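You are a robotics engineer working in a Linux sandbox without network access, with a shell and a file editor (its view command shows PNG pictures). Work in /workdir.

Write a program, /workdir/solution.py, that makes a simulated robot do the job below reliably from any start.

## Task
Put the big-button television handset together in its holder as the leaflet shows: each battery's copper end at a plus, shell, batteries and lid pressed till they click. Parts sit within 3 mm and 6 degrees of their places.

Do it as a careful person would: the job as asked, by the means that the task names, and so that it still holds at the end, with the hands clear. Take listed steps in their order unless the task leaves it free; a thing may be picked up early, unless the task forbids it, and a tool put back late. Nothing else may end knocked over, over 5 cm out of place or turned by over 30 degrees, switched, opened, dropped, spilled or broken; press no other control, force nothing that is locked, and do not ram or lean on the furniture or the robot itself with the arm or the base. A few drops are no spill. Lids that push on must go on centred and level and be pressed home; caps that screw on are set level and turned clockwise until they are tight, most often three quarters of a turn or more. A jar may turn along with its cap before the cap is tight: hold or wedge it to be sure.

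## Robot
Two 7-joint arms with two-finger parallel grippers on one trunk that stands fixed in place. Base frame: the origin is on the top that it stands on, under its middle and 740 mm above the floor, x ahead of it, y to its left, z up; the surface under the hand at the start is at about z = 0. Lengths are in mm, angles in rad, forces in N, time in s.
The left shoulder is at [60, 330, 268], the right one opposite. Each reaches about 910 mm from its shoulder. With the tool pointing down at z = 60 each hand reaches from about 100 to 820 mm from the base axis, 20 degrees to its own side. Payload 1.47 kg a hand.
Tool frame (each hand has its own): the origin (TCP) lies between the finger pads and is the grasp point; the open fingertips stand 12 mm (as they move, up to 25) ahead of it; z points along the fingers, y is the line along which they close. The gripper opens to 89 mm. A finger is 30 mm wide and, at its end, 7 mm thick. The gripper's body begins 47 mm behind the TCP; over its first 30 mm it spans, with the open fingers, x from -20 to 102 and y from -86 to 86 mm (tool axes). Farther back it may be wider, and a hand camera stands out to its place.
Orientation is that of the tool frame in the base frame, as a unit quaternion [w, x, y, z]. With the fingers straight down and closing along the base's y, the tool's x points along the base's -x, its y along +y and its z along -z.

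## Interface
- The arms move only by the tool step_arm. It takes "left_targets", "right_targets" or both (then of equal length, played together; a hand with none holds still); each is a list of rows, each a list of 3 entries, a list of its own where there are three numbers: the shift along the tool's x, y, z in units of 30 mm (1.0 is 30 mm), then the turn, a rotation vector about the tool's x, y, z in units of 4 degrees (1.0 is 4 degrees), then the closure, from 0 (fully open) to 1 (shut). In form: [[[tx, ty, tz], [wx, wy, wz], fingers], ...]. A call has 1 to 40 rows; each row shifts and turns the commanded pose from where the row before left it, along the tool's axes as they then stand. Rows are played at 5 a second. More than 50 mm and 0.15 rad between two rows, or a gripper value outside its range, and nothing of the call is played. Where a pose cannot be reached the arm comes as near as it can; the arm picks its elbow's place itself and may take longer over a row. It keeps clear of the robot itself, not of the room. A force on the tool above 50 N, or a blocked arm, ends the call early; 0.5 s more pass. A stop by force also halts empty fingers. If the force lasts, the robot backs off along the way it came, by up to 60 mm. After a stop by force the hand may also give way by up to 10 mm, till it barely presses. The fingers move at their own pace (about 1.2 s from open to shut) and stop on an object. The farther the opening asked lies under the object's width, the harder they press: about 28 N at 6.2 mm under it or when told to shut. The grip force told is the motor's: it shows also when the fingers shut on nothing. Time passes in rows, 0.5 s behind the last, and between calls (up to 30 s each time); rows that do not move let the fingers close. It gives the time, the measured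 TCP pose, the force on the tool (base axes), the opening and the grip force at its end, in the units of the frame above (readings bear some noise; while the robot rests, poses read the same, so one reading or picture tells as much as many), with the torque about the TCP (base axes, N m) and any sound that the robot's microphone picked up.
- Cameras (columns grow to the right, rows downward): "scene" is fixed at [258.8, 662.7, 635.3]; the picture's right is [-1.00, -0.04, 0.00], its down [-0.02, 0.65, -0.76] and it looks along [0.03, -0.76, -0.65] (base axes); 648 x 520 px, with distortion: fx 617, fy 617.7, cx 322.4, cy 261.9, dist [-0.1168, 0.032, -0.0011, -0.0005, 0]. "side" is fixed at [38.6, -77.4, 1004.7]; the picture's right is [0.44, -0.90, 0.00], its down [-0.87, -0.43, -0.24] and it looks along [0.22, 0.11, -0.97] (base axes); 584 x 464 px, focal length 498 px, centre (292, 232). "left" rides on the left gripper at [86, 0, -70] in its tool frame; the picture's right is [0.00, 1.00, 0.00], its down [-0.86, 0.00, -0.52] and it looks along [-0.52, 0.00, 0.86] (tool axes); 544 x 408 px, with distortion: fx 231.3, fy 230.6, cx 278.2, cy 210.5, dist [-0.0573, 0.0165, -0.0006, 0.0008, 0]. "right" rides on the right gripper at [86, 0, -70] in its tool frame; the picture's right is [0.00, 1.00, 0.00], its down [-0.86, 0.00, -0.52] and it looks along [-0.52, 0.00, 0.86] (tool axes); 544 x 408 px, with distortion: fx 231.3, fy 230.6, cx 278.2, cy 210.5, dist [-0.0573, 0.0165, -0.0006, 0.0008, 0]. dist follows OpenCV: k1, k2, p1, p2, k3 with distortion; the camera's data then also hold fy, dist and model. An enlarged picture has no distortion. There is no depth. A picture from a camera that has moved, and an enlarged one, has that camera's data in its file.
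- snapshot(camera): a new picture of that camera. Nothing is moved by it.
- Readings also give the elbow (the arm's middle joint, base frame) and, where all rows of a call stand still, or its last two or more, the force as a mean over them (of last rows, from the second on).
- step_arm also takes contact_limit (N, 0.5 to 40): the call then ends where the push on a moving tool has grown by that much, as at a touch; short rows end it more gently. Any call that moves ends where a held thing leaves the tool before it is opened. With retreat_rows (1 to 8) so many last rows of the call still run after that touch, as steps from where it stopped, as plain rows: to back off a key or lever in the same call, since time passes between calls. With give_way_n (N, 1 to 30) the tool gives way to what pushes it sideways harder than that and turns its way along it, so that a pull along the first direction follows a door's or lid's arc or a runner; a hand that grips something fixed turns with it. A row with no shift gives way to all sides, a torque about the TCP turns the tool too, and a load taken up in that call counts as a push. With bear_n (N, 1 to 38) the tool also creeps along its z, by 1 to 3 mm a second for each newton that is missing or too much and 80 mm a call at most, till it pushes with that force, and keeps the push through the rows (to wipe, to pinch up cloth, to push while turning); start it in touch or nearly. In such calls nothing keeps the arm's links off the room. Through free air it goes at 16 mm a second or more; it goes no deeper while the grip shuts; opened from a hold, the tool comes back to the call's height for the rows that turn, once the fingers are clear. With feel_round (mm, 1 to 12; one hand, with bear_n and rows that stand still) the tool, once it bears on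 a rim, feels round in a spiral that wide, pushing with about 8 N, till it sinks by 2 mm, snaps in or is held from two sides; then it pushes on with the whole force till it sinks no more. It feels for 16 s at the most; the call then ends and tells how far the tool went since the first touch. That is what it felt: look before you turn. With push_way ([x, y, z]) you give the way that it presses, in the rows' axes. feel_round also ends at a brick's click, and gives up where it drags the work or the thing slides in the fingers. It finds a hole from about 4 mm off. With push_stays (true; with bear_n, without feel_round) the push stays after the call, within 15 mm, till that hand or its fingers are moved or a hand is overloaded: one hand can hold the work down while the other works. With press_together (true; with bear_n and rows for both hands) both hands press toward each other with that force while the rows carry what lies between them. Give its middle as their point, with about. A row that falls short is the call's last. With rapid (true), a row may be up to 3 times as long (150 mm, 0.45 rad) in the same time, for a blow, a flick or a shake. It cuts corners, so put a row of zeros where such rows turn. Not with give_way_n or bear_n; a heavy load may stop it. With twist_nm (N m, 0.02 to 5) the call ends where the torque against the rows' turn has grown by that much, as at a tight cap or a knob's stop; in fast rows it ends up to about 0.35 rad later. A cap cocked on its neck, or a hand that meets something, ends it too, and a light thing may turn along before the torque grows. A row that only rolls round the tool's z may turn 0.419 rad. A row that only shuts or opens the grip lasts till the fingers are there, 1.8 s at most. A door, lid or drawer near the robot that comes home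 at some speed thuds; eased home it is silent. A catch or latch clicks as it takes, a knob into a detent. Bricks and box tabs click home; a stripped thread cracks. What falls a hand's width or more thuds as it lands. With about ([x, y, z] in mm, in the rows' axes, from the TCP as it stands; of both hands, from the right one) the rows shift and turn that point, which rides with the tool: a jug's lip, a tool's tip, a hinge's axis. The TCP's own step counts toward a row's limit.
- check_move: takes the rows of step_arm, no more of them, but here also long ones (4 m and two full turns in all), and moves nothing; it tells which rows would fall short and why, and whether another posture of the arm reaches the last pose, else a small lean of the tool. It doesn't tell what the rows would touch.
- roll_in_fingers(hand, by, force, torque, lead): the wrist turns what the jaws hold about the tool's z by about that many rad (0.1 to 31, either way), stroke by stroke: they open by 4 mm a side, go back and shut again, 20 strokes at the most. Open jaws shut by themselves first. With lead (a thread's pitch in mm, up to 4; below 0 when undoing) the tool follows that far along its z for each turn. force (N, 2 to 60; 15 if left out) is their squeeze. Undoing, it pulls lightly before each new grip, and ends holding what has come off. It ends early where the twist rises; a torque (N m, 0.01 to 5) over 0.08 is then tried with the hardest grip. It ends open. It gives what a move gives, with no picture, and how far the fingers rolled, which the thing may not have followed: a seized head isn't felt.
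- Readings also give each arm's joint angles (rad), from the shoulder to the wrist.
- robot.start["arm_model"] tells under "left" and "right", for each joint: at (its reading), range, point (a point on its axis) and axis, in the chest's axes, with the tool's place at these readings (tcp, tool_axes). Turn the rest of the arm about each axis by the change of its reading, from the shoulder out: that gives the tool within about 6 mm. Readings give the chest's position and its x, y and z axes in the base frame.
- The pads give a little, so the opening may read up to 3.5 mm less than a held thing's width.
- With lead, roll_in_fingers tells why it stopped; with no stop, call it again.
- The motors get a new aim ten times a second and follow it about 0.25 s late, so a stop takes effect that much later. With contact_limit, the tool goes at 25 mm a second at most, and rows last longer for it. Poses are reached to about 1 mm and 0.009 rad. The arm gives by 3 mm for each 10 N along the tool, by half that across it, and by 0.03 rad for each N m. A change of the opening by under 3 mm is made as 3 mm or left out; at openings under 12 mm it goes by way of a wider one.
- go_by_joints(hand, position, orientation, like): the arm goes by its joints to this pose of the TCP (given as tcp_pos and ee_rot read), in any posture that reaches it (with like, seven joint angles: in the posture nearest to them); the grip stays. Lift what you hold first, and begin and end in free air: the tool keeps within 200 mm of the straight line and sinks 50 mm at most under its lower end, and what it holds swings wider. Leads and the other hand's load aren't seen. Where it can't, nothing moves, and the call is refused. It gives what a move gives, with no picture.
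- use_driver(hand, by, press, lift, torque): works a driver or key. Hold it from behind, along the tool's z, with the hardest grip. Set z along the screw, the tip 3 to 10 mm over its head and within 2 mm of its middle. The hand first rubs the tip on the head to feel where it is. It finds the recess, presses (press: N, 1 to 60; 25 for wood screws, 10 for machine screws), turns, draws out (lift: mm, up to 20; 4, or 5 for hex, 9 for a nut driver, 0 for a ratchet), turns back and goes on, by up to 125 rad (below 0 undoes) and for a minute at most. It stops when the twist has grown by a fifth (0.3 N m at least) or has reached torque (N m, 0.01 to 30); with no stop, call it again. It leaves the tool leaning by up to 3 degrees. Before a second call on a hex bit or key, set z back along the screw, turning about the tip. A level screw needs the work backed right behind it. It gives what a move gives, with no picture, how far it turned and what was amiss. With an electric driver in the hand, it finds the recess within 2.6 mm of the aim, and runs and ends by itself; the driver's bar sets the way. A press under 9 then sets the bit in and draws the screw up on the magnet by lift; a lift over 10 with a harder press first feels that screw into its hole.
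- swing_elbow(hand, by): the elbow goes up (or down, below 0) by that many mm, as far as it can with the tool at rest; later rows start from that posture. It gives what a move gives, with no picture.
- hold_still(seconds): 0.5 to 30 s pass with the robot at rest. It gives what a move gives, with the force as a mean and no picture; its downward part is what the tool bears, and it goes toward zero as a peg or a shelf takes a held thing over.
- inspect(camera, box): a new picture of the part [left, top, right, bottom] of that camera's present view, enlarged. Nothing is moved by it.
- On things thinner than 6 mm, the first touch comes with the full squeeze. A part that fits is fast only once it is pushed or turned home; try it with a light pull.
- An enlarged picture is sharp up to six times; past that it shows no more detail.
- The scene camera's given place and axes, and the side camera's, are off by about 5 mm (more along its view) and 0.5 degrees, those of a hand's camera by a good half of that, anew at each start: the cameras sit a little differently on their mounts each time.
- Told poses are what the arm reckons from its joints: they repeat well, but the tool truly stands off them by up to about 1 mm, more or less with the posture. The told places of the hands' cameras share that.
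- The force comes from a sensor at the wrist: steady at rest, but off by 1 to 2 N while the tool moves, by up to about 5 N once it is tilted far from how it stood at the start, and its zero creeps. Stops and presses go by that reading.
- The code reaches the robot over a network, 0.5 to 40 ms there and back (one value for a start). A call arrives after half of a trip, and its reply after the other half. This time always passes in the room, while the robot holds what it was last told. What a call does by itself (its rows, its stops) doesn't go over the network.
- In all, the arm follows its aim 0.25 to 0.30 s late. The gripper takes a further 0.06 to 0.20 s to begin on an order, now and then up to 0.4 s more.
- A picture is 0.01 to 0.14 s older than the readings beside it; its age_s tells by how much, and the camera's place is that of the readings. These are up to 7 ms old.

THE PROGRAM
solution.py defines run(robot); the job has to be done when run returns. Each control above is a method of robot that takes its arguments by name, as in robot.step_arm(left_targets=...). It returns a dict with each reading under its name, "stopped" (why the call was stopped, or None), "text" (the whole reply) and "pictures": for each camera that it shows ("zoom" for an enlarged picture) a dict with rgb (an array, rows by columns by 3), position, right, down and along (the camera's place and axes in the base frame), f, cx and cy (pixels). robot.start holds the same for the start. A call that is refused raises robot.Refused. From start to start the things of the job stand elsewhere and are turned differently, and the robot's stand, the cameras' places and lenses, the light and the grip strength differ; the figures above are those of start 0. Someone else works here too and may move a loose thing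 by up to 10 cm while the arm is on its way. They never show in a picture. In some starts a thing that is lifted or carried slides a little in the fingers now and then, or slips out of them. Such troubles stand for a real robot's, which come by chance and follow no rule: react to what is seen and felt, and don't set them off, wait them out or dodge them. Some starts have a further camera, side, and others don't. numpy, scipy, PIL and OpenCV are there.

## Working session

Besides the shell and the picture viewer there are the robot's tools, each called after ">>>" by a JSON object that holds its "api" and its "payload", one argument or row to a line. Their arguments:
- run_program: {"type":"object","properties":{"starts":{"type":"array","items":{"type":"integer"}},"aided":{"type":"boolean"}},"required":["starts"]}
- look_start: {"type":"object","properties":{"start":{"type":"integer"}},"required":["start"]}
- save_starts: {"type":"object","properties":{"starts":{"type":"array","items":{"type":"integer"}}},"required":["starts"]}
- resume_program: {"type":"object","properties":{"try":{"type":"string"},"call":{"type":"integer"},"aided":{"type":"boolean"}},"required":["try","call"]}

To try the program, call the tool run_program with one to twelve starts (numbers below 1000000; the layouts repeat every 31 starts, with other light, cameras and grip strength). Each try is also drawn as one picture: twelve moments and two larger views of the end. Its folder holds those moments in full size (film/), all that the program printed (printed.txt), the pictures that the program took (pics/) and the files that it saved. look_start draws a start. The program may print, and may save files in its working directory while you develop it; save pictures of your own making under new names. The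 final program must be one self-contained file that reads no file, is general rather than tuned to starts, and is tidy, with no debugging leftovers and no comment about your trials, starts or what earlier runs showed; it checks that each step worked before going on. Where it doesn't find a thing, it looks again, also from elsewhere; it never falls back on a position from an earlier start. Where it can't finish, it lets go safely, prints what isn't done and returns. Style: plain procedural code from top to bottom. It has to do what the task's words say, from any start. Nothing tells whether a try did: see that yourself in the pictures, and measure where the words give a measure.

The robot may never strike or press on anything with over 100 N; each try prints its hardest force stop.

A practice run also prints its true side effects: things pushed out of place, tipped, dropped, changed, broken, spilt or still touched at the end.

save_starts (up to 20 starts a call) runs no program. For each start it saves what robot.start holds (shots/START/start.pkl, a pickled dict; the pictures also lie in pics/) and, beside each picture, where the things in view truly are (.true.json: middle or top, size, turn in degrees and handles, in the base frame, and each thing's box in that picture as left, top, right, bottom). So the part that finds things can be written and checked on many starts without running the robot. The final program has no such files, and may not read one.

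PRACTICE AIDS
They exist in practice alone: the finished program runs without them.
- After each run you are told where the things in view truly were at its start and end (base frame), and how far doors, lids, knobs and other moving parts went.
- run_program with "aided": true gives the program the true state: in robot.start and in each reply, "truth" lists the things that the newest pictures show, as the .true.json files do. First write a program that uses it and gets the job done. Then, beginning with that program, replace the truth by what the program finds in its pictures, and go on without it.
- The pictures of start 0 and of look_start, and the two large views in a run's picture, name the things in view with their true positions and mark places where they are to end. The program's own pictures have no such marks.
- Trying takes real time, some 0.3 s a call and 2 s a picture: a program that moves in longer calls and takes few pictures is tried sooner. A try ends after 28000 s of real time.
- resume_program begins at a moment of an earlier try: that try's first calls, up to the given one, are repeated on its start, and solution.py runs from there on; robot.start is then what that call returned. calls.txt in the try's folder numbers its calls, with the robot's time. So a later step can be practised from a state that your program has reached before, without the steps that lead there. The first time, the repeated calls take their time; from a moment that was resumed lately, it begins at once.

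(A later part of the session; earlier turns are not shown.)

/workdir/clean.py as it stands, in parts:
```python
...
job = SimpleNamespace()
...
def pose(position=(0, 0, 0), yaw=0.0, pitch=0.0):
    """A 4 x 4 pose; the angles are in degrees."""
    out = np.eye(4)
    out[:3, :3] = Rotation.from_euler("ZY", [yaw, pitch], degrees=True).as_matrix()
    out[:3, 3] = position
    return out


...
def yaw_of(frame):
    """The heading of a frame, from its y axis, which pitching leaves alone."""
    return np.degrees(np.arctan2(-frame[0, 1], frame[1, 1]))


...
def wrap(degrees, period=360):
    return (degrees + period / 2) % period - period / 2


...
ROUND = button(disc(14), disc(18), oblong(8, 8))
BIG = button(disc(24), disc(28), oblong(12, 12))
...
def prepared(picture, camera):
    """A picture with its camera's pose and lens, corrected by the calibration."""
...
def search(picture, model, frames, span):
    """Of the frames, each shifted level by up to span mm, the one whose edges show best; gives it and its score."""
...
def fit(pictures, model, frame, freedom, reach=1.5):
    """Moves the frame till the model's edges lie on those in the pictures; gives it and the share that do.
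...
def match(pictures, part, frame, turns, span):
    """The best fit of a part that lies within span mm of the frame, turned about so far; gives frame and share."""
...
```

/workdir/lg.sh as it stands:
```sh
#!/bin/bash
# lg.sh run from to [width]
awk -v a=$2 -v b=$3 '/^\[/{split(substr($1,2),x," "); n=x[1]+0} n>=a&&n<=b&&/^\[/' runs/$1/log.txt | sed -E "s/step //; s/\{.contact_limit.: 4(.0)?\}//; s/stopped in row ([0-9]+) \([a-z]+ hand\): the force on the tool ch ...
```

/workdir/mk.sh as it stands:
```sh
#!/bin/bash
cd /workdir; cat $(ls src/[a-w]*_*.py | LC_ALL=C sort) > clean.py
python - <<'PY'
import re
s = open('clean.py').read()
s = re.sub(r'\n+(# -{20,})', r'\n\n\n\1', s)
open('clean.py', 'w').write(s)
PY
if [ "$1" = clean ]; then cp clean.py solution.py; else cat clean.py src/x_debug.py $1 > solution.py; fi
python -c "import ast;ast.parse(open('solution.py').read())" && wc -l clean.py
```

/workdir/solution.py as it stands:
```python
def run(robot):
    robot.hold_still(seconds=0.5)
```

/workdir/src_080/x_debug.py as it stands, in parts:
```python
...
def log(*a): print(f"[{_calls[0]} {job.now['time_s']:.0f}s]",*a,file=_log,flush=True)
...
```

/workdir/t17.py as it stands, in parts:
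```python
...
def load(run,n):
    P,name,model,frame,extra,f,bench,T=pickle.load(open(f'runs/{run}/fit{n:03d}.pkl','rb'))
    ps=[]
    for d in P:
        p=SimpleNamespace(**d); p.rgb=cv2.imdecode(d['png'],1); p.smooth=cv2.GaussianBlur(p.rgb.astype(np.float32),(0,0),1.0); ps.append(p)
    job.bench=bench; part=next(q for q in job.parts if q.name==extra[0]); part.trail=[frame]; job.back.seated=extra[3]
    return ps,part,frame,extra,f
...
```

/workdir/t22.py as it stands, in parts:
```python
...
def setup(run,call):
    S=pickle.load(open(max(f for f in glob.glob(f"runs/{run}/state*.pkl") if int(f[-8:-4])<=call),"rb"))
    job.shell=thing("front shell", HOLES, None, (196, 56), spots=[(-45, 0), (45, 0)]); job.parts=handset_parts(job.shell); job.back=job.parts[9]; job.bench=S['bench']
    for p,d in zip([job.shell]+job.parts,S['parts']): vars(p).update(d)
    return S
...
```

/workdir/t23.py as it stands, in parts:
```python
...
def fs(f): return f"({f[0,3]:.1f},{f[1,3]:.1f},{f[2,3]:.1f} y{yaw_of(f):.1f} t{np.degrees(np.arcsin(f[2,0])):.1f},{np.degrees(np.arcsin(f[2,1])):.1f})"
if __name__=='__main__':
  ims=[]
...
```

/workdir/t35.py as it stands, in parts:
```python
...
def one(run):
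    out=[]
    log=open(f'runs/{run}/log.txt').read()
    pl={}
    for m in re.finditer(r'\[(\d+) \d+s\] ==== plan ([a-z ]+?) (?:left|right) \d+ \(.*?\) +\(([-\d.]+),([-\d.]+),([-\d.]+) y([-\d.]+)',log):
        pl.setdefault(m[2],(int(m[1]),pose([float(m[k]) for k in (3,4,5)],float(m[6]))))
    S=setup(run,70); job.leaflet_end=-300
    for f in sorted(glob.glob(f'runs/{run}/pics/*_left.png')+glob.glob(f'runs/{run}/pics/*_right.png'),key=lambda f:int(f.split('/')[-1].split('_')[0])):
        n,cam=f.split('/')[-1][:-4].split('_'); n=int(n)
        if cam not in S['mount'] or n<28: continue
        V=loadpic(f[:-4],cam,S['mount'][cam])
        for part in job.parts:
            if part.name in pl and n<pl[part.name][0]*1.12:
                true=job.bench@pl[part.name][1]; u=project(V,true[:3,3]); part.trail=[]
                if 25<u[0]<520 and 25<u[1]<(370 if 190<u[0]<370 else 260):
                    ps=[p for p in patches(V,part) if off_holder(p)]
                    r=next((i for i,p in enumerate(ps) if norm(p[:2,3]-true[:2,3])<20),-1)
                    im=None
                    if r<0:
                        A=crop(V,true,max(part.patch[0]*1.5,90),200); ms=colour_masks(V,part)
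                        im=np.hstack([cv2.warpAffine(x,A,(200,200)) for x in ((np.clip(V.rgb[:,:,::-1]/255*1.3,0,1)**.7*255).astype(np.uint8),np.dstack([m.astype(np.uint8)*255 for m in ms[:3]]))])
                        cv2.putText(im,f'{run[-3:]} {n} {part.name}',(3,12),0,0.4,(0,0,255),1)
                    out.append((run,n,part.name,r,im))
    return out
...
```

```bash
cd /workdir; cp dev_086.py solution.py; cat src/c_camera.py src/d_fit.py src/x_debug.py; ls runs/086_start208/pics | head -100 | tr '\n' ' '
```

```text
# ---------------------------------------------------------------- pictures

def camera_pose(picture):
    axes = np.c_[picture["right"], picture["down"], picture["along"]]
    return twist(picture["position"], Rotation.from_matrix(axes).as_rotvec())


def tip_length(opening):
    """How far the fingertips stand ahead of the TCP."""
    return np.interp(opening, (27, 45, 62, 89), (25.3, 23.4, 20.6, 12.2))


def in_front(camera):
    """The fingers that stand in a hand camera's view, as a list of model and frame."""
    if camera not in SIDE:
        return []
    tip, gap = tip_length(job.now[camera + "_opening"]), job.now[camera + "_opening"] + 3
    fingers = [prism(oblong(33, thickness, 0, side * (gap + thickness) / 2), tip - back, 40)
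               for side in (-1, 1) for thickness, back in ((7, -0.5), (13, 7), (40, 35))]
    return [(fingers + [prism(oblong(70, 170), -40, 60)], tool(camera))]


def prepared(picture, camera):
    """A picture with its camera's pose and lens, corrected by the calibration."""
    mount, lens = job.mount.get(camera, (np.eye(4), 1.0))
    smooth = cv2.GaussianBlur(picture["rgb"].astype(np.float32), (0, 0), 1.0)
    return SimpleNamespace(
        rgb=picture["rgb"], smooth=smooth, grain=1.5 + 1.5 * np.median(norm(smooth[2:] - smooth[:-2], axis=2)),
        camera=camera, pose=camera_pose(picture) @ mount, dist=picture.get("dist"), in_front=in_front(camera),
        focal=lens * np.array([picture["f"], picture.get("fy", picture["f"])]),
        centre=np.array([picture["cx"], picture["cy"]]))


def project(picture, points):
    local = apply(inv(picture.pose), points)
    depth = np.maximum(local[..., 2], 1e-3)
    x, y = np.clip(local[..., 0] / depth, -2, 2), np.clip(local[..., 1] / depth, -2, 2)
    if picture.dist is not None:
        k1, k2, p1, p2, k3 = picture.dist
        r2 = x * x + y * y
        radial = 1 + r2 * (k1 + r2 * (k2 + r2 * k3))
        x, y = (x * radial + 2 * p1 * x * y + p2 * (r2 + 2 * x * x),
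                y * radial + 2 * p2 * x * y + p1 * (r2 + 2 * y * y))
    return np.stack([x, y], -1) * picture.focal + picture.centre


def snapshot(camera):
    return prepared(job.robot.snapshot(camera=camera)["pictures"][camera], camera)


def hand_view(hand):
    """Where a hand's camera looks now, without a new picture."""
    view = copy(job.first_views[hand])
    view.pose = tool(hand) @ job.first_views[hand].on_tool @ job.mount[hand][0]
    return view


def enlarge(view, point, span):
    """An enlarged picture, about span mm wide, of what the view shows round the point."""
    size = np.array(view.rgb.shape[1::-1])
    width = span * view.focal[0] / apply(inv(view.pose), point)[2]
    half = np.clip(width / size[0], 1 / 6, 0.9) * size / 2
    middle = np.clip(project(view, point), half, size - half)
    box = np.r_[middle - half, middle + half].round().astype(int).tolist()
    return prepared(job.robot.inspect(camera=view.camera, box=box)["pictures"]["zoom"], view.camera)

# ---------------------------------------------------------------- fitting models to pictures

def hidden(points, eye, model):
    """Which points a prism of the model hides from the eye; all in the model's frame."""
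    out = np.zeros(len(points), bool)
    for solid in model:
        if solid.top > solid.bottom:
            start, end = apply(inv(solid.axes), points), apply(inv(solid.axes), eye)
            sides = np.roll(solid.corners, -1, 0) - solid.corners
            sides = sides[:, ::-1] * (1, -1) / norm(sides, axis=1)[:, None]
            faces = np.vstack([np.c_[sides, np.zeros(len(sides))], (0, 0, 1), (0, 0, -1)])
            limits = np.r_[(sides * solid.corners).sum(1), solid.top, -solid.bottom] - 0.15
            slope = (end - start) @ faces.T + 1e-9
            crossing = (limits - start @ faces.T) / slope
            out |= np.where(slope < 0, crossing, 0).max(1) < np.where(slope > 0, crossing, 1).min(1)
    return out


def prism_edges(solid, eye):
    """Rows of point, outward normal across the line of sight and tint along the edges of a prism."""
    eye = apply(inv(solid.axes), eye)
    low, high = [np.c_[solid.corners, np.full(len(solid.corners), z)] for z in (solid.bottom, solid.top)]
    starts, ends = high, np.roll(high, -1, 0)
    if solid.top > solid.bottom:
        facing = np.cross(ends - high, eye - high)[:, 2] < 0
        upright = (facing != np.roll(facing, 1)) | (len(high) == 4)
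        starts, ends = np.vstack([starts, low, low[upright]]), np.vstack([ends, np.roll(low, -1, 0), high[upright]])
    lengths = norm(ends - starts, axis=1)
    counts = np.ceil(np.minimum(lengths / 1.4, 2.2 * np.sqrt(lengths))).astype(int)
    parts = np.concatenate([(np.arange(count) + 1) / (count + 1) for count in counts])
    along = np.repeat(ends - starts, counts, 0)
    points = np.repeat(starts, counts, 0) + parts[:, None] * along
    normals = np.cross(points - eye, along)
    outward = np.where((normals * (points - (low + high).mean(0) / 2)).sum(1) < 0, -1, 1)
    normals *= (outward / norm(normals, axis=1))[:, None]
    return np.c_[apply(solid.axes, points), normals @ solid.axes[:3, :3].T, np.tile(solid.tint, (len(points), 1))]


def visible_edges(picture, model, frame):
    eye = apply(inv(frame), picture.pose[:3, 3])
    edges = np.vstack([prism_edges(solid, eye) for solid in model])
    pixels = project(picture, apply(frame, edges[:, :3]))
    edges = edges[((pixels > 5) & (pixels < np.array(picture.rgb.shape[1::-1]) - 6)).all(1)]
    for other, place in [(model, frame), *picture.in_front]:
        points = apply(inv(place) @ frame, edges[:, :3])
        edges = edges[~hidden(points, apply(inv(place), picture.pose[:3, 3]), other)]
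    return edges[:, :3], edges[:, 3:6], edges[:, 6:]


def sample(image, pixels):
    flat = pixels.reshape(len(pixels), -1, 2).astype(np.float32)
    return cv2.remap(image, flat, None, cv2.INTER_LINEAR, borderMode=cv2.BORDER_REPLICATE).reshape(
        *pixels.shape[:-1], 3)


def contrast(change, tints):
    """The strength of edges from the change of colour across them (edge, trial, colour)."""
    tinted = np.maximum((change * tints[:, None]).sum(2), 0)
    return np.where(tints.any(1)[:, None], tinted, norm(change, axis=2))


def pixel_size(picture, frame):
    return norm(frame[:3, 3] - picture.pose[:3, 3]) / picture.focal[0]


def search(picture, model, frames, span):
    """Of the frames, each shifted level by up to span mm, the one whose edges show best; gives it and its score."""
    ticks = np.linspace(-span, span, 17)
    shifts = np.stack(np.meshgrid(ticks, ticks, [0]), -1).reshape(-1, 3)
    blur = max(span / 14 / pixel_size(picture, frames[0]), 1)
    image = cv2.GaussianBlur(picture.rgb.astype(np.float32), (0, 0), blur)
    best, most = frames[0], 0
    for frame in frames:
        points, normals, tints = visible_edges(picture, model, frame)
        if len(points) > 10:
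            some = slice(None, None, len(points) // 150 + 1)
            points, normals = apply(frame, points[some]), normals[some] @ frame[:3, :3].T
            across = project(picture, points + 0.1 * normals) - project(picture, points)
            across *= (blur / norm(across, axis=1))[:, None]
            pixels = project(picture, points[:, None] + shifts)
            change = sample(image, pixels - across[:, None]) - sample(image, pixels + across[:, None])
            strength = contrast(change, tints[some])
            scores = (strength / (strength + 10)).sum(0) / max(len(points), 70)
            if scores.max() > most:
                best, most = pose(shifts[scores.argmax()]) @ frame, scores.max()
    return best, most


def edge_offsets(picture, model, frame, reach):
    """For each edge point: how a twist of the frame moves it, and how far off the picture shows it (or nan)."""
    points, normals, tints = visible_edges(picture, model, frame)
    if len(points) == 0:
        return np.zeros((0, 7))
    pixels = project(picture, apply(frame, points))
    across = (project(picture, apply(frame, points + 0.01 * normals)) - pixels) * 100
    scale = norm(across, axis=1)
    across /= scale[:, None]
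    count = int(np.clip(reach * np.median(scale), 3, 50))
    ticks = np.arange(-count - 1, count + 2)
    strips = (pixels[:, None, None] + ticks[:, None, None] * across[:, None, None]
              + np.arange(-2, 3)[:, None] * (across[:, ::-1] * (1, -1))[:, None, None])
    colours = sample(picture.smooth, strips).mean(2)
    strength = contrast(colours[:, :-2] - colours[:, 2:], tints)
    peaks = (strength[:, 1:-1] >= np.maximum(strength[:, :-2], strength[:, 2:])) & (strength[:, 1:-1] > picture.grain)
    index = (peaks * np.sqrt(strength[:, 1:-1]) * np.exp(-(ticks[2:-2] / count) ** 2)).argmax(1)
    before, peak, after = [strength[np.arange(len(points)), index + k] for k in range(3)]
    offsets = ticks[index + 2] + (after - before) / np.maximum(2 * (2 * peak - before - after), 1e-6)
    return np.c_[normals, np.cross(points, normals), np.where(peaks.any(1), offsets / scale, np.nan)]


def fit(pictures, model, frame, freedom, reach=1.5):
    """Moves the frame till the model's edges lie on those in the pictures; gives it and the share that do.

    freedom is how far it may be off along (mm) and about (degrees) its own axes."""
    stiffness = (np.array(freedom) * np.repeat([1, np.pi / 180], 3)) ** -2.0
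    close = max(0.25, 1.2 * max(pixel_size(picture, frame) for picture in pictures))
    moved = np.zeros(6)
    for within in np.geomspace(max(reach, 2 * close), 2 * close, 6):
        edges = np.vstack([edge_offsets(picture, model, frame, within) for picture in pictures])
        seen = edges[~np.isnan(edges[:, 6])]
        if len(seen) < 20:
            return frame, 0.0
        levers, offsets, step = seen[:, :6], seen[:, 6], np.zeros(6)
        for spread in within * np.array([0.7, 0.5, 0.35, 0.35]):
            weights = (1 + ((offsets - levers @ step) / spread) ** 2) ** -2 / spread ** 2 / 4
            step = np.linalg.solve(levers.T * weights @ levers + np.diag(stiffness),
                                   levers.T * weights @ offsets - stiffness * moved)
        frame, moved = frame @ twist(step[:3], step[3:]), moved + step
    return frame, (abs(offsets - levers @ step) < close).sum() / max(len(edges), 70)

# ======== development only
import pickle,time,sys
np.set_printoptions(precision=2,suppress=True,linewidth=170)
_log=open('log.txt','w'); _n=[0]; _calls=[0]
def log(*a): print(f"[{_calls[0]} {job.now['time_s']:.0f}s]",*a,file=_log,flush=True)
def fs(f):
    return f"({f[0,3]:.2f},{f[1,3]:.2f},{f[2,3]:.2f} y{yaw_of(f):.2f} t{np.degrees(np.arcsin(f[2,0])):.1f},{np.degrees(np.arcsin(f[2,1])):.1f})"
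def fb(f): return fs(f if job.bench is None else inv(job.bench)@f)
_fit=fit; _quiet=[False]; _slid=[]
def _show(who,pictures,model,frame,f,sh,extra=None):
    _n[0]+=1
    name=next((k for k,v in globals().items() if v is model),'shell')
    log(f'fit#{_n[0]}',who,name,f'{sh:.2f}',fb(f),'d',fs(inv(frame)@f))
    ims=[]
    for p in pictures:
        im=(np.clip(p.rgb[:,:,::-1]/255*1.3,0,1)**0.7*255).astype(np.uint8).copy()
        pts=visible_edges(p,model,f)[0]
        for u in project(p,apply(f,pts)): cv2.circle(im,tuple(np.round(u*4).astype(int).tolist()),3,(0,255,255),-1,cv2.LINE_AA,2)
        ims.append(im)
    if extra is not None: pickle.dump(([{**{k:v for k,v in vars(p).items() if k not in('smooth','rgb')},'png':cv2.imencode('.png',p.rgb)[1]} for p in pictures],name,model,frame,extra,f,job.bench,tool(job.hand or 'left')),open(f'fit{_n[0]:03d}.pkl','wb'))
    cv2.imwrite(f'fit{_n[0]:03d}.jpg',np.hstack(ims))
def fit(pictures,model,frame,freedom,reach=1.5):
    f,sh=_fit(pictures,model,frame,freedom,reach)
    if sys._getframe(1).f_code.co_name=='<genexpr>' and sys._getframe(2).f_code.co_name=='sits_well': _slid.append(round(sh,2)); len(_slid)==4 and (log('slid',_slid),_slid.clear())
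    elif not _quiet[0]: _show(sys._getframe(1).f_code.co_name,pictures,model,frame,f,sh,(freedom,reach) if SAVE else None)
    return f,sh
_match=match
def match(pictures,part,frame,turns,span):
    _quiet[0]=True; f,sh=_match(pictures,part,frame,turns,span); _quiet[0]=False
    _show(sys._getframe(1).f_code.co_name.replace('<genexpr>','identify')+'*'*bool(part.trail),pictures,part.model,frame,f,sh,(part.name,list(turns),span,job.back.seated) if part.trail or SAVE else None)
    return f,sh
class _Robot:
    def __init__(s,r): s.r=r; s.start=r.start; s.Refused=r.Refused
    def __getattr__(s,k):
        def f(**a):
            r=getattr(s.r,k)(**a); _calls[0]+=1
            if k not in('inspect','snapshot','check_move'):
                h=a.get('hand') or ('left' if 'left_targets' in a else 'right' if 'right_targets' in a else job.hand); job.now.update(r)
                o={x:y for x,y in a.items() if 'targets' not in x}
                ex={x:y for x,y in r.items() if not x.startswith(('left','right','chest','head','stop')) and x not in('text','pictures','time_s','stopped','truth')}
                fr=sys._getframe(1); names=[]
                while fr and len(names)<5: names.append(fr.f_code.co_name); fr=fr.f_back
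                log(k[:4],h[0],'/'.join(n for n in names if n not in('call','play','w'))[:24],len(a.get(h+'_targets',[])),fb(tool(h)),'F',np.round(r[h+'_force'],1),'o',r[h+'_opening'],"J%.1f,%.1f,%.1f"%tuple(r[h+'_joint angles'][:3]),o or '',(r['stopped'] or '').split('; the comm')[0],str(ex or '').replace('\n',' '))
            return r
        return f
def _wrap(name):
    g=globals()[name]
    def w(*a,**k):
        if name=='pick_up' and not a[0].tipping: save_state()
        r=g(*a,**k)
        if name=='go' and not r: log('GO FAILED',a[0],fb(a[1]),'at',fb(tool(a[0])),np.round(job.now[a[0]+'_joint angles'],2))
        if name=='calibrate' and a[0] in job.mount: m=job.mount[a[0]]; log('mount',m[0][:3,3],np.degrees(turn_of(m[0])),round(m[1],4),'bench',fs(job.bench))
        if name=='plan': log('==== plan',a[0].name,job.hand,a[0].turn,a[0].slant,'TIP' if a[0].tipping else 'TRAIL' if a[0].trail else '',fb(a[0].place))
        if name in('locate','grasp','sits_well','lower_in','shows_seated') and not r:
            log('!!!! FAILED',name,a[0].name); say(name[:4],a[0])
        if name=='go' and not r and not QUIET: print(_calls[0],'go',str(job.now['stopped']).split('): ')[-1][4:16],end='; ')
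        if name=='drag': say('drag',a[0])
        if name=='set_down': say('tip' if a[0].tipping else 'down',a[0])
        return r
    globals()[name]=w
def save_state():
    fv={k:{a:(b if a not in('rgb','smooth') else getattr(b,'shape',b)) for a,b in vars(v).items()} for k,v in job.first_views.items()}
    pickle.dump(dict(mount=job.mount,closure=job.closure,aim=job.aim,bench=job.bench,hand=job.hand,le=job.leaflet_end,fv=fv,parts=[{k:getattr(p,k) for k in('place','seated','seat','trail','failed','way','barred')} for p in [job.shell]+job.parts]),open(f'state{_calls[0]:04d}.pkl','wb'))
def load_state(robot,S):
    job.robot,job.now=robot,dict(robot.start)
    job.shell=thing("front shell", HOLES, None, (196, 56), spots=[(-45, 0), (45, 0)]); job.parts=handset_parts(job.shell)
    job.back=job.parts[9]; job.clicks=0; job.load=None; job.leaflet_end=S.get('le',-300)
    for k in('mount','closure','aim','bench','hand'): setattr(job,k,S[k])
    job.first_views={k:SimpleNamespace(**{**v,'rgb':np.zeros(v['rgb'],np.uint8)}) for k,v in S['fv'].items()}
    for p,d in zip([job.shell]+job.parts,S['parts']): vars(p).update(d); p.failed=list(p.failed); p.barred=list(p.barred)
SAVE=False; QUIET=False
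def say(what,part): print(what,end=' ') if QUIET else print(_calls[0],what,part.name.replace(' button',''),end='; ')
for _k in('go','calibrate','plan','pick_up','locate','grasp','sits_well','lower_in','shows_seated','set_down','drag'): _wrap(_k)
_pa=plus_ahead
def plus_ahead(p,s):
    r=_pa(p,s); log('plus',r); cv2.imwrite('plus.jpg',p.rgb[:,:,::-1]); return r
_ir=in_reach
def in_reach(h,g,*a):
    r=_ir(h,g,*a)
    if not r: log('no reach',sys._getframe(1).f_code.co_name,h,fb(g))
    return r
_hc=has_colour
def has_colour(v,p,f):
    r=_hc(v,p,f)
    if not r: log('no colour',p.name,fb(f))
    return r
_run=run
def run(robot): _run(_Robot(robot))
000_left.json 000_left.png 000_right.json 000_right.png 000_scene.json 000_scene.png 000_side.json 000_side.png 001_zoom.json 001_zoom.png 002_zoom.json 002_zoom.png 003_zoom.json 003_zoom.png 004_zoom.json 004_zoom.png 010_right.json 010_right.png 011_zoom.json 011_zoom.png 012_zoom.json 012_zoom.png 013_zoom.json 013_zoom.png 016_zoom.json 016_zoom.png 017_zoom.json 017_zoom.png 020_zoom.json 020_zoom.png 021_zoom.json 021_zoom.png 024_zoom.json 024_zoom.png 025_zoom.json 025_zoom.png 028_right.json 028_right.png 029_zoom.json 029_zoom.png 030_zoom.json 030_zoom.png 031_zoom.json 031_zoom.png 032_zoom.json 032_zoom.png 033_zoom.json 033_zoom.png 034_zoom.json 034_zoom.png 035_zoom.json 035_zoom.png 036_zoom.json 036_zoom.png 037_zoom.json 037_zoom.png 038_zoom.json 038_zoom.png 039_zoom.json 039_zoom.png 040_zoom.json 040_zoom.png 044_zoom.json 044_zoom.png 055_zoom.json 055_zoom.png 059_zoom.json 059_zoom.png 064_zoom.json 064_zoom.png 065_zoom.json 065_zoom.png 071_zoom.json 071_zoom.png 074_right.json 074_right.png 075_zoom.json 075_zoom.png 076_zoom.json 076_zoom.png 077_zoom.json 077_zoom.png 080_right.json 080_right.png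 081_zoom.json 081_zoom.png 082_zoom.json 082_zoom.png 083_zoom.json 083_zoom.png 084_zoom.json 084_zoom.png 085_zoom.json 085_zoom.png 089_right.json 089_right.png 090_zoom.json 090_zoom.png 093_zoom.json 093_zoom.png 
```

View /workdir/runs/086_start208/fit075.jpg

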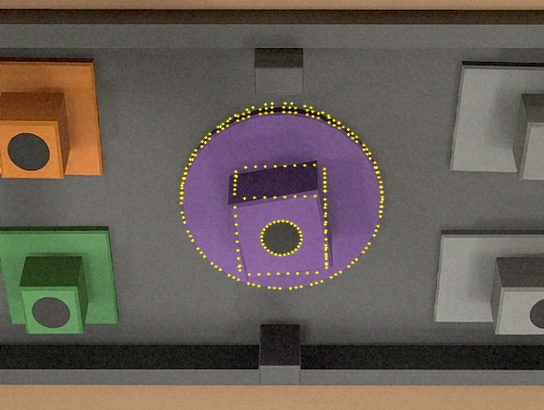

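```bash
cd /workdir; ls shots/0 shots/0/pics; python -c "
import json,glob
d=json.load(open(glob.glob('shots/0/pics/*scene*.true.json')[0]))
for x in (d if isinstance(d,list) else d.items()): print(str(x)[:420])
"
```

```text
shots/0:
pics
start.pkl

shots/0/pics:
000_left.json
000_left.png
000_left.true.json
000_right.json
000_right.png
000_right.true.json
000_scene.json
000_scene.png
000_scene.true.json
000_side.json
000_side.png
000_side.true.json
('time_s', 0.0)
('things', [{'name': 'round button', 'centre': [478.0, 65.0, 8.0], 'size': [18.0, 18.0, 15.0], 'yaw': 172.0, 'tilt': 0, 'foot_top_z': [0.0, 15.0], 'box': [177, 314, 189, 327]}, {'name': 'rocker button', 'centre': [356.0, 202.0, 8.0], 'size': [30.0, 15.0, 15.0], 'yaw': -58.0, 'tilt': 0, 'foot_top_z': [0.0, 15.0], 'box': [248, 392, 270, 415]}, {'name': 'rocker button', 'centre': [412.0, 118.0, 8.0], 'size': [30.0, 15.0
```

View /workdir/start0/pics/000_scene.png

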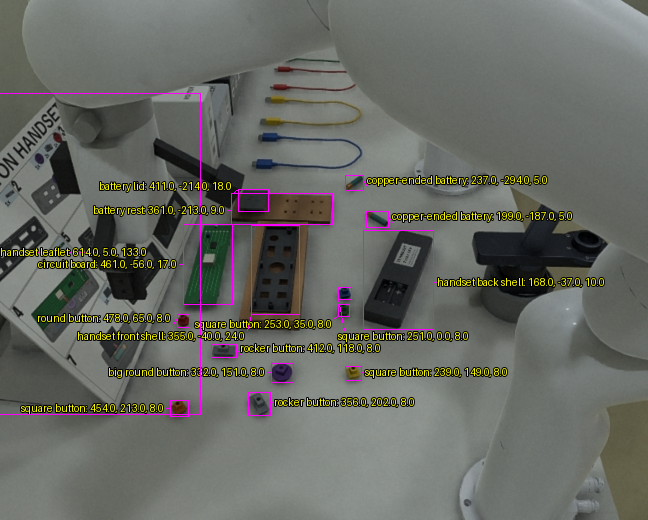

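```bash
cd /workdir; ls runs | cut -d_ -f1 | uniq -c | tail -32 | tr '\n' ';'; echo; for r in $(ls runs | cut -d_ -f1 | uniq | tail -32); do n=$(ls runs/${r}_*/log.txt 2>/dev/null | wc -l); echo -n "$r:$n "; done; echo; cat runs/086_start208/pics/071_zoom.json; head -5 runs/086_start208/calls.txt; grep -c inspect runs/086_start208/calls.txt; ls runs/086_start208/pics/*zoom.png | wc -l
```

```text
     10 057;     12 058;      1 059;      1 060;      3 061;      1 062;     12 063;      8 064;     12 065;      2 066;      1 067;      1 068;      1 069;      1 070;      1 071;      1 072;      1 073;      1 074;      1 075;      1 076;      1 077;      1 078;     10 079;     12 080;      1 081;      1 082;      1 083;     10 084;      9 085;      8 086;      1 087;      1 088;
057:10 058:0 059:0 060:0 061:3 062:1 063:12 064:8 065:0 066:2 067:0 068:0 069:0 070:0 071:0 072:0 073:0 074:0 075:0 076:0 077:0 078:0 079:10 080:0 081:0 082:0 083:0 084:0 085:0 086:8 087:0 088:0 
{"position": [696.1, -337.1, 151.7], "right": [0.706, -0.7082, -0.0019], "down": [-0.6057, -0.6051, 0.5167], "along": [-0.3671, -0.3637, -0.8561], "f": 1214.6, "cx": 296.9, "cy": 146.1, "age_s": 0.024}1 0.1 s inspect
2 0.3 s inspect
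3 0.4 s inspect
4 0.6 s inspect
5 2.5 s step_arm
102
102
```

```bash
cd /workdir; ./mk.sh; cat > yw.py <<'EOF'
import sys,glob,re,json,pickle,os
import numpy as np, cv2
from PIL import Image
exec(open('clean.py').read())
def cases(run):
    calls=[l.split() for l in open(f'{run}/calls.txt')]
    ins=[int(c[0]) for c in calls if c[3]=='inspect']
    zs=sorted(glob.glob(f'{run}/pics/*_zoom.png'))
    if len(ins)!=len(zs): return
    sts=sorted(glob.glob(f'{run}/state*.pkl'))
    for l in open(f'{run}/log.txt'):
        m=re.match(r'\[(\d+) \d+s\] fit#(\d+) seen_seated (BIG|ROUND) ([\d.]+) \(([-\d.]+),([-\d.]+),([-\d.]+) y([-\d.]+)',l)
        if m and float(m[4])>0.55:
            n=int(m[1]); S=pickle.load(open([s for s in sts if int(s[-8:-4])<n][-1],'rb'))
            z=zs[ins.index(n)]
            d=json.load(open(z[:-3]+'json')); d['rgb']=np.array(Image.open(z).convert('RGB'))
            job.mount={'x':S['mount'][S['hand']]}
            p=prepared(d,'x')
            yield n,m[2],m[3],p,S['bench']@pose([float(m[k]) for k in (5,6,7)],round(float(m[8])/90)*90),wrap(float(m[8]),90),float(m[4])
if __name__=='__main__':
  for run in sys.argv[1:]:
    out=[]
    for n,k,name,p,seat,y,sh in cases(run):
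        model=globals()[name]
        f0,s0=search(p,model[2:3],[seat@pose(yaw=t) for t in range(-44,46,2)],0.5)
        f,s=fit([p],model,f0,(2,2,.3,.3,.3,3),2.5)
        out.append(f'{name[0]}#{k} {y:.0f}/{sh:.2f}>{yaw_of(inv(seat)@f0):.0f},{yaw_of(inv(seat)@f):.0f}/{s:.2f}')
    print(run[5:],' | '.join(out))
EOF
python yw.py runs/086_* runs/079_* runs/063_* runs/064_*
```

```text
1336 clean.py
086_start171 B#43 0/0.94>2,1/0.94 | R#70 1/0.91>2,2/0.92 | B#91 0/0.91>0,0/0.92 | R#94 1/0.82>2,2/0.81
086_start177 B#30 0/0.94>-0,0/0.93 | R#50 0/0.93>0,0/0.94 | B#74 -1/0.83>-0,-1/0.85 | R#77 0/0.97>2,0/0.97
086_start182 B#35 0/0.96>0,0/0.96 | R#61 -0/0.90>0,-0/0.90 | B#82 -0/0.90>0,-0/0.90 | R#85 -0/0.90>0,-0/0.90
086_start192 B#41 0/0.94>0,0/0.94 | R#61 0/0.92>-2,-0/0.92 | B#87 -0/0.87>-2,-1/0.88 | R#90 0/0.91>0,0/0.91
086_start207 B#41 0/0.92>0,0/0.92 | R#60 -1/0.90>-2,-2/0.90 | B#82 -0/0.88>2,1/0.87 | R#85 -0/0.85>0,-0/0.85
086_start208 B#30 2/0.79>12,11/0.93 | R#54 -1/0.91>0,-1/0.91 | B#75 2/0.79>10,11/0.91 | R#78 -1/0.89>-2,-2/0.89
086_start215 B#42 -1/0.90>-2,-1/0.89 | R#62 0/0.90>2,1/0.90 | B#83 -1/0.86>-2,-1/0.87 | R#86 0/0.88>-0,0/0.88
086_start216 B#34 0/0.97>-0,0/0.97 | R#58 -0/0.91>-0,-0/0.91 | B#79 0/0.89>2,1/0.88 | R#82 0/0.82>-0,0/0.83
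079_start174 B#37 -0/0.94>0,-0/0.94 | R#62 1/0.89>2,2/0.89 | B#83 -0/0.89>-2,-1/0.89 | R#86 1/0.87>2,2/0.87
079_start175 B#36 -1/0.87>-2,-1/0.87 | R#59 -1/0.89>-2,-2/0.87 | B#80 -1/0.85>-0,-1/0.85 | R#83 -1/0.90>-2,-2/0.90
079_start176 B#45 0/0.93>2,1/0.93 | R#71 2/0.85>4,4/0.89 | B#93 -0/0.88>2,1/0.87 | R#96 2/0.84>4,4/0.83
079_start177 B#28 -0/0.93>-2,-1/0.94 | R#48 0/0.96>-0,0/0.96 | B#69 -0/0.92>0,-0/0.92 | R#72 -0/0.89>-0,-0/0.89
079_start178 B#33 -0/0.91>0,-0/0.90 | R#51 -1/0.92>0,-1/0.92 | B#72 -0/0.90>2,0/0.90 | R#75 -1/0.87>0,-1/0.87
079_start179 B#37 0/0.87>2,1/0.87 | R#55 1/0.91>2,1/0.90 | B#84 -1/0.88>-2,-2/0.85 | R#87 1/0.93>4,2/0.95
079_start180 B#40 0/0.96>0,0/0.96 | R#61 0/0.88>0,0/0.88 | B#82 -0/0.88>2,1/0.89 | R#85 -0/0.88>0,-0/0.88
079_start181 B#38 0/0.93>2,1/0.92 | R#65 0/0.95>0,0/0.95 | B#86 -0/0.89>0,-0/0.90 | R#89 0/0.90>0,0/0.90
079_start182 B#35 1/0.94>-2,0/0.95 | R#57 1/0.89>2,2/0.90 | B#78 0/0.91>-2,0/0.91 | R#81 1/0.88>2,2/0.88
079_start183 B#34 -0/0.91>-2,-1/0.92 | R#60 -2/0.91>-2,-2/0.91 | B#81 0/0.86>0,-0/0.87 | R#84 -1/0.90>-2,-2/0.90
063_start141 B#29 0/0.95>2,1/0.94 | R#48 0/0.91>-2,-0/0.92 | B#69 -1/0.77>0,-1/0.79 | R#72 -0/0.95>2,0/0.93
063_start142 B#42 3/0.91>4,3/0.91 | R#63 1/0.91>-0,1/0.91 | B#84 2/0.88>2,3/0.90 | R#87 0/0.92>-0,1/0.92
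063_start143 B#32 -1/0.94>-2,-1/0.94 | R#53 -0/0.88>0,-0/0.88 | B#74 -1/0.90>0,-1/0.90 | R#77 0/0.88>0,0/0.88
063_start144 B#39 -0/0.89>2,0/0.91 | R#66 -1/0.87>-2,-1/0.89 | B#87 0/0.86>-0,0/0.86 | R#90 0/0.90>-0,-0/0.90
063_start145 B#39 -1/0.94>0,-1/0.94 | R#62 -2/0.88>-2,-3/0.87 | B#86 -1/0.85>-2,-1/0.84 | R#89 -1/0.89>-2,-2/0.89
063_start146 B#30 1/0.92>2,1/0.90 | R#50 0/0.94>2,1/0.95 | B#71 -0/0.87>0,-0/0.87 | R#74 0/0.88>-0,0/0.88
063_start147 B#31 -0/0.84>-2,-1/0.85 | R#50 -1/0.90>-0,-1/0.90 | B#71 0/0.83>0,0/0.88 | R#74 -1/0.86>-0,-1/0.85
063_start148 B#38 -0/0.88>2,1/0.91 | R#57 0/0.86>-2,-0/0.86 | B#78 0/0.84>-2,-0/0.83 | R#81 2/0.85>4,5/0.86
063_start149 B#39 1/0.95>2,1/0.95 | R#61 -0/0.90>0,-0/0.90 | B#82 0/0.88>2,1/0.87 | R#85 -0/0.89>0,-0/0.89
063_start151 B#35 0/0.95>2,0/0.96 | R#55 -2/0.89>-2,-2/0.88 | B#76 -0/0.87>-2,-1/0.88 | R#79 -1/0.89>-2,-2/0.90
063_start152 B#36 -1/0.85>-2,-2/0.87 | R#61 0/0.92>2,1/0.93 | B#84 -1/0.78>-2,-1/0.79 | R#87 0/0.88>0,0/0.88
063_start153 B#39 -1/0.85>-2,-1/0.87 | R#62 1/0.88>0,1/0.87 | B#87 -1/0.83>0,0/0.83 | R#90 -0/0.88>0,0/0.88
064_start154 B#39 0/0.94>2,0/0.93 | R#59 -1/0.91>-4,-3/0.90 | B#80 -1/0.89>-0,-0/0.89 | R#83 -2/0.87>-2,-2/0.87
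064_start155 B#39 -0/0.90>2,0/0.91 | R#61 -0/0.90>-2,-1/0.89 | B#82 -0/0.90>-2,-1/0.90 | R#85 0/0.88>-0,0/0.88
064_start156 B#34 1/0.92>-0,1/0.93 | R#57 -0/0.92>-2,-1/0.91 | B#81 1/0.92>2,1/0.92 | R#84 0/0.85>-0,0/0.85
064_start157 B#38 0/0.94>-0,0/0.94 | R#57 -0/0.92>-2,-2/0.90 | B#78 0/0.85>-2,-0/0.87 | R#81 -1/0.83>-2,-2/0.83
064_start158 B#38 0/0.93>2,0/0.94 | R#62 -0/0.90>-2,-1/0.89 | B#83 -1/0.88>-2,-1/0.86 | R#86 -0/0.88>0,-0/0.88
064_start159 B#35 0/0.89>-0,0/0.88 | R#71 0/0.91>-0,0/0.91 | B#92 0/0.86>2,1/0.87 | R#95 -0/0.81>-0,0/0.81
064_start160 B#40 0/0.93>0,0/0.93 | R#60 -0/0.87>0,-0/0.86 | B#81 -0/0.87>2,0/0.88 | R#84 0/0.88>2,1/0.90
064_start161 B#43 -0/0.91>-2,-1/0.91 | R#63 0/0.88>2,1/0.89 | B#89 0/0.85>-0,0/0.85 | R#92 0/0.89>-0,0/0.89
```

```bash
cd /workdir; for r in runs/086_* runs/079_* runs/063_* runs/064_*; do awk -v r=$r '/==== plan/{p=$5" "$6} /feel_round/{print r, p, $1, $2}' $r/log.txt; done
```

```text
runs/086_start171 battery lid [386 524s]
runs/086_start182 battery lid [284 386s]
runs/086_start207 back shell [237 277s]
runs/086_start216 back shell [242 278s]
runs/079_start177 second rocker [69 78s]
runs/079_start177 green button [124 148s]
runs/079_start179 first rocker [73 81s]
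runs/079_start179 blue button [223 290s]
runs/079_start180 battery lid [332 450s]
runs/079_start181 round button [124 148s]
runs/079_start181 green button [164 210s]
runs/079_start181 first battery [268 332s]
runs/079_start182 second rocker [91 103s]
runs/079_start182 yellow button [160 181s]
runs/079_start182 blue button [176 200s]
runs/079_start183 second rocker [115 136s]
runs/063_start141 back shell [191 216s]
runs/063_start142 big button [63 78s]
runs/063_start142 round button [129 167s]
runs/063_start142 battery lid [334 463s]
runs/063_start143 first rocker [68 92s]
runs/063_start143 round button [107 141s]
runs/063_start143 green button [135 182s]
runs/063_start143 yellow button [151 201s]
runs/063_start143 blue button [166 219s]
runs/063_start143 battery lid [312 452s]
runs/063_start144 round button [128 143s]
runs/063_start144 blue button [182 216s]
runs/063_start145 second rocker [86 102s]
runs/063_start145 orange button [123 147s]
runs/063_start145 yellow button [161 196s]
runs/063_start145 blue button [176 214s]
runs/063_start145 back shell [226 272s]
runs/063_start146 orange button [108 134s]
runs/063_start146 blue button [148 198s]
runs/063_start146 back shell [196 256s]
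runs/063_start147 second rocker [86 95s]
runs/063_start147 orange button [115 138s]
runs/063_start147 green button [130 158s]
runs/063_start147 yellow button [145 192s]
runs/063_start147 blue button [159 214s]
runs/063_start148 second rocker [95 110s]
runs/063_start148 round button [110 135s]
runs/063_start148 orange button [125 154s]
runs/063_start148 green button [140 174s]
runs/063_start148 yellow button [155 193s]
runs/063_start148 blue button [170 212s]
runs/063_start148 back shell [217 264s]
runs/063_start149 first rocker [73 80s]
runs/063_start149 second rocker [100 122s]
runs/063_start149 round button [127 155s]
runs/063_start149 orange button [141 184s]
runs/063_start149 green button [155 208s]
runs/063_start151 first rocker [70 93s]
runs/063_start151 second rocker [86 120s]
runs/063_start151 green button [137 183s]
runs/063_start151 yellow button [152 202s]
runs/063_start151 blue button [167 225s]
runs/063_start152 round button [110 126s]
runs/063_start152 green button [149 175s]
runs/063_start152 back shell [222 272s]
runs/063_start153 blue button [186 218s]
runs/064_start154 big button [61 63s]
runs/064_start154 first rocker [77 84s]
runs/064_start154 round button [118 137s]
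runs/064_start154 back shell [227 282s]
runs/064_start156 round button [116 152s]
runs/064_start156 orange button [135 188s]
runs/064_start157 back shell [214 245s]
runs/064_start158 back shell [232 259s]
runs/064_start159 round button [128 151s]
runs/064_start159 orange button [147 189s]
runs/064_start159 yellow button [176 228s]
runs/064_start159 back shell [238 298s]
runs/064_start160 back shell [217 256s]
```

```bash
cd /workdir; ./lg.sh 086_start207 224 250 330 | grep -v slid; echo; ./lg.sh 086_start216 236 252 330 | grep -v slid; echo;  ./lg.sh 086_start171 380 396 330 | grep -v slid; echo;  ./lg.sh 086_start182 279 292 330 | grep -v slid
```

```text
[225 249s] fit#95 measure_base shell 0.50 (-0.78,0.94,-0.00 y-0.07 t-0.0,0.0) d (-0.33,0.30,0.00 y-0.13 t-0.0,-0.0)
[225 249s] fit#96 measure_base shell 0.49 (-0.78,0.94,-0.00 y-0.07 t-0.0,0.0) d (-0.34,-0.20,0.00 y-0.12 t-0.0,-0.0)
[226 250s] swin l straighten/go/hover 0 (-0.16,-0.74,86.13 y179.85 t-0.1,0.2) F [-0.1 0.1 -0.2] o 60.0 J0.6,0.5,0.5 {'hand': 'left', 'by': 300} 
[227 254s] l go/hover 13 (8.29,-219.56,62.73 y-93.12 t0.5,-0.2) F [-0.1 -0.1 0. ] o 76.0 J1.1,0.3,0.3 
[229 254s] fit#97 locate BACK 0.86 (8.32,-219.46,0.14 y86.52 t0.0,0.0) d (0.06,0.04,-0.02 y-0.14 t-0.0,-0.0)
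[230 257s] l creep/grasp 13 (8.79,-218.87,28.33 y-93.12 t0.1,0.2) F [-0.1 0.1 0.2] o 70.0 J1.1,0.4,0.3 
[231 259s] l set_opening/holding/gras 1 (8.69,-218.87,28.53 y-93.12 t0.1,0.2) F [-0.2 -0.1 0.1] o 55.9 J1.1,0.4,0.3 
[232 263s] l go/put_in 16 (0.15,0.96,69.63 y-179.98 t0.0,0.0) F [-0.1 0. -0.7] o 55.9 J0.6,0.5,0.5 
[234 263s] fit#98 sits_well BACK 0.70 (-0.55,1.27,41.42 y0.02 t-0.0,-0.0) d (-0.02,0.31,-0.03 y0.01 t-0.0,-0.0)
[235 265s] l creep/lower_in 10 (0.75,1.16,55.63 y-179.98 t0.0,0.0) F [ 0.2 -0.2 0.3] o 55.9 J0.6,0.6,0.5 TOUCH 9
[236 267s] l bear/lower_in 5 (1.05,1.35,55.63 y-179.98 t0.1,0.1) F [-0.2 1.7 6.2] o 55.9 J0.6,0.6,0.5 {'bear_n': 6} 
[237 277s] l bear/lower_in 5 (0.55,0.56,52.73 y-179.98 t0.1,0.1) F [-0.8 -0.1 1.5] o 55.9 J0.6,0.6,0.5 {'bear_n': 6, 'feel_round': 3} stopped in row 5 (left hand): it sank and bears again, or is held from two sides {'the left tool went since the first touch': [-0.9, 0.6, -2.9]}
[238 278s] l set_opening/let_go/put_i 1 (0.55,0.56,52.53 y-179.98 t0.1,0.1) F [-0.5 0. 0.2] o 64.4 J0.6,0.6,0.5 
[240 281s] swin l straighten/go/hover 0 (0.15,0.66,82.73 y-179.98 t0.1,0.2) F [-0.1 0.2 0. ] o 64.4 J0.8,0.5,0.2 {'hand': 'left', 'by': 300} 
[241 282s] l go/hover 2 (-0.65,1.36,86.93 y-179.98 t0.1,0.2) F [0. 0. 0.2] o 80.4 J0.8,0.5,0.2 
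[243 282s] fit#99 seen_seated BACK 0.89 (-0.65,1.26,23.53 y-0.14 t-0.2,-0.0) d (0.12,0.32,0.53 y-0.07 t-0.2,-0.0)
[244 284s] l set_opening/touch/press_ 1 (-0.65,1.36,86.73 y-179.98 t0.1,0.2) F [-0.2 0. 0. ] o 0.0 J0.8,0.5,0.2 
[245 285s] l go/touch 3 (-0.65,1.56,110.73 y-179.98 t0.1,0.2) F [-0.2 0. -0.1] o 0.0 J0.8,0.4,0.2 
[246 288s] l creep/touch/press_home 15 (-0.45,1.06,68.83 y179.69 t-0.2,0.0) F [-0.2 -0.2 0.6] o 0.0 J0.8,0.5,0.2 TOUCH 14
[247 290s] l bear/press_home 8 (1.25,1.75,68.43 y179.69 t0.2,-0.2) F [-2.2 2.3 11.2] o 0.0 J0.8,0.5,0.2 {'bear_n': 12} 
[248 292s] l bear/press_home 8 (1.35,1.75,67.13 y179.69 t0.1,-0.2) F [-5.8 8. 23. ] o 0.0 J0.8,0.5,0.2 {'bear_n': 22} {'heard': 'snap'}

[236 262s] swin l straighten/go/put_in 0 (57.00,-143.42,28.11 y-0.43 t-0.1,0.2) F [ 0.8 -0.1 0.4] o 56.0 J0.3,0.5,0.9 {'hand': 'left', 'by': 300} 
[237 268s] l go/put_in 28 (-1.63,0.41,69.01 y-179.87 t0.1,0.4) F [ 0.4 0. -0.1] o 56.0 J0.3,0.3,0.6 
[239 268s] fit#95 sits_well BACK 0.80 (-2.52,0.10,40.96 y0.04 t0.1,-0.4) d (-1.43,-0.11,-0.00 y-0.09 t-0.0,0.0)
[240 270s] l creep/lower_in 10 (-0.73,1.71,55.11 y-179.87 t-0.2,0.1) F [0.7 0.1 0.9] o 56.0 J0.3,0.3,0.6 TOUCH 9
[241 272s] l bear/lower_in 5 (-0.83,1.41,55.11 y-179.87 t-0.2,-0.0) F [ 0.5 -0.1 5.1] o 56.0 J0.3,0.3,0.6 {'bear_n': 6} 
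[242 278s] l bear/lower_in 5 (0.57,0.61,50.71 y-179.70 t0.4,-0.1) F [ 0.3 -4.2 0.3] o 56.0 J0.3,0.4,0.6 {'bear_n': 6, 'feel_round': 3} stopped in row 5 (left hand): it sank and bears again, or is held from two sides {'the left tool went since the first touch': [-0.9, -1.1, -4.3], 'heard': 'snap'}
[243 279s] l set_opening/let_go/put_i 1 (0.57,0.51,50.61 y-179.70 t0.3,0.0) F [ 0.6 -0.2 0. ] o 64.0 J0.3,0.4,0.6 
[245 282s] l go/hover 2 (-0.43,1.21,86.51 y-179.70 t0.4,0.1) F [ 0.8 -0.4 0.2] o 80.0 J0.3,0.3,0.6 
[247 282s] fit#96 seen_seated BACK 0.87 (-0.17,0.68,22.82 y0.19 t0.1,-0.0) d (0.50,-0.20,-0.16 y0.20 t0.1,-0.0)
[248 284s] l set_opening/touch/press_ 1 (-0.43,1.11,86.31 y179.89 t0.3,-0.0) F [ 0.5 -0.1 0. ] o 0.0 J0.3,0.3,0.6 
[249 285s] l go/touch 2 (-0.23,0.81,110.31 y179.89 t-0.3,0.0) F [0.8 0. 0.3] o 0.0 J0.3,0.2,0.6 
[250 288s] l creep/touch/press_home 15 (0.07,0.71,67.31 y-179.62 t-0.1,-0.2) F [ 0.9 -0.1 0.9] o 0.0 J0.3,0.3,0.6 TOUCH 15
[251 290s] l bear/press_home 8 (0.17,0.81,67.01 y-179.62 t-0.2,-0.3) F [-3. 5. 12.3] o 0.0 J0.3,0.3,0.6 {'bear_n': 12} 

[380 506s] l creep/grasp 13 (179.00,39.97,40.03 y-177.46 t0.1,0.2) F [-0.1 0.6 -0.7] o 58.4 J1.2,0.6,-0.3 
[381 508s] l set_opening/holding/gras 1 (179.10,39.87,40.03 y-177.62 t-0.1,-0.2) F [ 0.2 0.6 -0.5] o 44.8 J1.2,0.6,-0.3 
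[382 511s] l go/put_in 14 (-49.34,1.18,76.33 y-179.89 t-0.2,-0.2) F [-0.1 0.4 -0.7] o 44.8 J1.1,-0.1,-0.4 
[383 511s] fit#140 sits_well LID 0.67 (-48.07,1.09,54.07 y-179.87 t0.2,-0.2) d (-1.20,0.15,0.02 y0.02 t0.1,0.0)
[384 513s] l creep/lower_in 7 (-49.14,1.08,68.83 y-179.97 t-0.0,-0.0) F [-0.2 0.4 0.3] o 44.8 J1.1,-0.0,-0.4 TOUCH 6
[385 514s] l bear/lower_in 5 (-49.14,1.48,68.43 y-179.89 t0.4,-0.1) F [-1.1 0.8 6. ] o 44.8 J1.1,-0.0,-0.4 {'bear_n': 6} 
[386 524s] l bear/lower_in 5 (-49.14,0.88,66.93 y179.30 t-1.4,0.1) F [0.2 1.1 0.4] o 44.8 J1.1,-0.0,-0.4 {'bear_n': 6, 'feel_round': 3} stopped in row 5 (left hand): it sank and bears again, or is held from two sides {'the left tool went since the first touch': [-1.0, 0.0, -1.6]}
[387 525s] l set_opening/let_go/put_i 1 (-49.24,0.88,66.83 y179.30 t-1.4,0.1) F [-0.2 0.8 -0.7] o 52.8 J1.1,-0.0,-0.4 
[389 527s] l go/hover 2 (-49.04,0.68,100.43 y179.95 t0.2,0.2) F [ 0.1 0.7 -0.7] o 68.8 J1.0,-0.1,-0.4 
[390 527s] fit#141 seen_seated LID 0.69 (-49.52,0.99,42.95 y179.59 t-0.1,-0.0) d (0.15,-0.42,-0.02 y-0.51 t-0.1,-0.0)
[391 529s] l set_opening/touch/press_ 1 (-48.94,0.58,100.33 y179.95 t0.2,0.2) F [ 0. 0.7 -0.7] o 0.0 J1.0,-0.1,-0.4 
[392 530s] l go/touch 2 (-49.64,1.18,113.13 y179.46 t-0.1,-0.2) F [-0.1 0.4 -1. ] o 0.0 J1.0,-0.2,-0.4 
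[393 534s] l creep/touch/press_home 15 (-49.64,1.28,72.73 y179.46 t-0.1,-0.2) F [-0.1 0.8 0. ] o 0.0 J1.0,-0.1,-0.4 TOUCH 14
[394 536s] l bear/press_home 8 (-49.64,1.48,71.33 y179.46 t-0.1,-0.2) F [-3.1 5.5 12.2] o 0.0 J1.0,-0.0,-0.4 {'bear_n': 12} {'heard': 'snap'}
[396 544s] l go/park 32 (-625.52,-199.90,299.03 y-164.69 t-0.2,0.1) F [-0.2 0.5 -0.7] o 0.0 J0.4,-1.3,-0.9 

[279 366s] r set_opening/holding/gras 1 (180.37,4.03,40.61 y-0.54 t-0.0,-0.2) F [0.5 0. 0.2] o 45.2 J0.2,-0.1,0.1 
[280 369s] r go/put_in 14 (-50.74,0.59,77.11 y-0.13 t0.2,0.2) F [ 0.3 -0.1 -0.3] o 45.2 J0.5,0.2,0.4 
[281 369s] fit#117 sits_well LID 0.59 (-51.17,0.43,54.37 y179.90 t0.2,-0.2) d (0.55,0.26,0.02 y0.04 t-0.1,0.0)
[282 371s] r creep/lower_in 7 (-50.45,0.19,69.31 y-0.05 t-0.2,-0.2) F [ 0. -0.8 0.6] o 45.2 J0.5,0.2,0.4 TOUCH 6
[283 373s] r bear/lower_in 5 (-50.35,0.39,68.81 y-0.05 t0.0,-0.2) F [-1.8 -3.3 6.3] o 45.2 J0.5,0.2,0.4 {'bear_n': 6} 
[284 386s] r bear/lower_in 5 (-49.64,1.09,67.11 y-0.05 t-0.4,-0.4) F [-0.9 -0.5 1.1] o 45.2 J0.5,0.2,0.4 {'bear_n': 6, 'feel_round': 3} stopped in row 5 (right hand): it sank and bears again, or is held from two sides {'the right tool went since the first touch': [1.1, -0.2, -1.5]}
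[285 388s] r set_opening/let_go/put_i 1 (-49.64,1.09,67.11 y-0.05 t-0.4,-0.4) F [ 0.2 0. -0.2] o 52.8 J0.5,0.2,0.4 
[287 390s] r go/hover 2 (-50.35,-0.41,100.61 y-0.05 t-0.2,-0.0) F [ 0.4 -0.1 0. ] o 69.2 J0.4,0.1,0.4 
[288 390s] fit#118 seen_seated LID 0.76 (-48.42,0.17,43.17 y-179.91 t-0.1,-0.0) d (-1.60,-0.74,0.16 y-0.03 t-0.1,-0.0)
[289 392s] r set_opening/touch/press_ 1 (-50.25,-0.41,100.51 y-0.05 t-0.2,-0.0) F [ 0.4 -0.1 -0.1] o 0.0 J0.4,0.1,0.4 
[290 393s] r go/touch 2 (-47.94,0.58,113.41 y-0.05 t-0.1,0.1) F [ 0.3 0.1 -0.6] o 0.0 J0.4,0.1,0.4 
[291 396s] r creep/touch/press_home 15 (-48.45,0.49,72.91 y-0.05 t-0.2,-0.0) F [ 0.1 -0.2 0.5] o 0.0 J0.5,0.2,0.4 TOUCH 14
[292 399s] r bear/press_home 8 (-48.64,0.69,72.81 y-0.05 t-0.2,-0.0) F [-3.9 -4.6 11.9] o 0.0 J0.5,0.2,0.4 {'bear_n': 12} {'heard': 'snap'}
```

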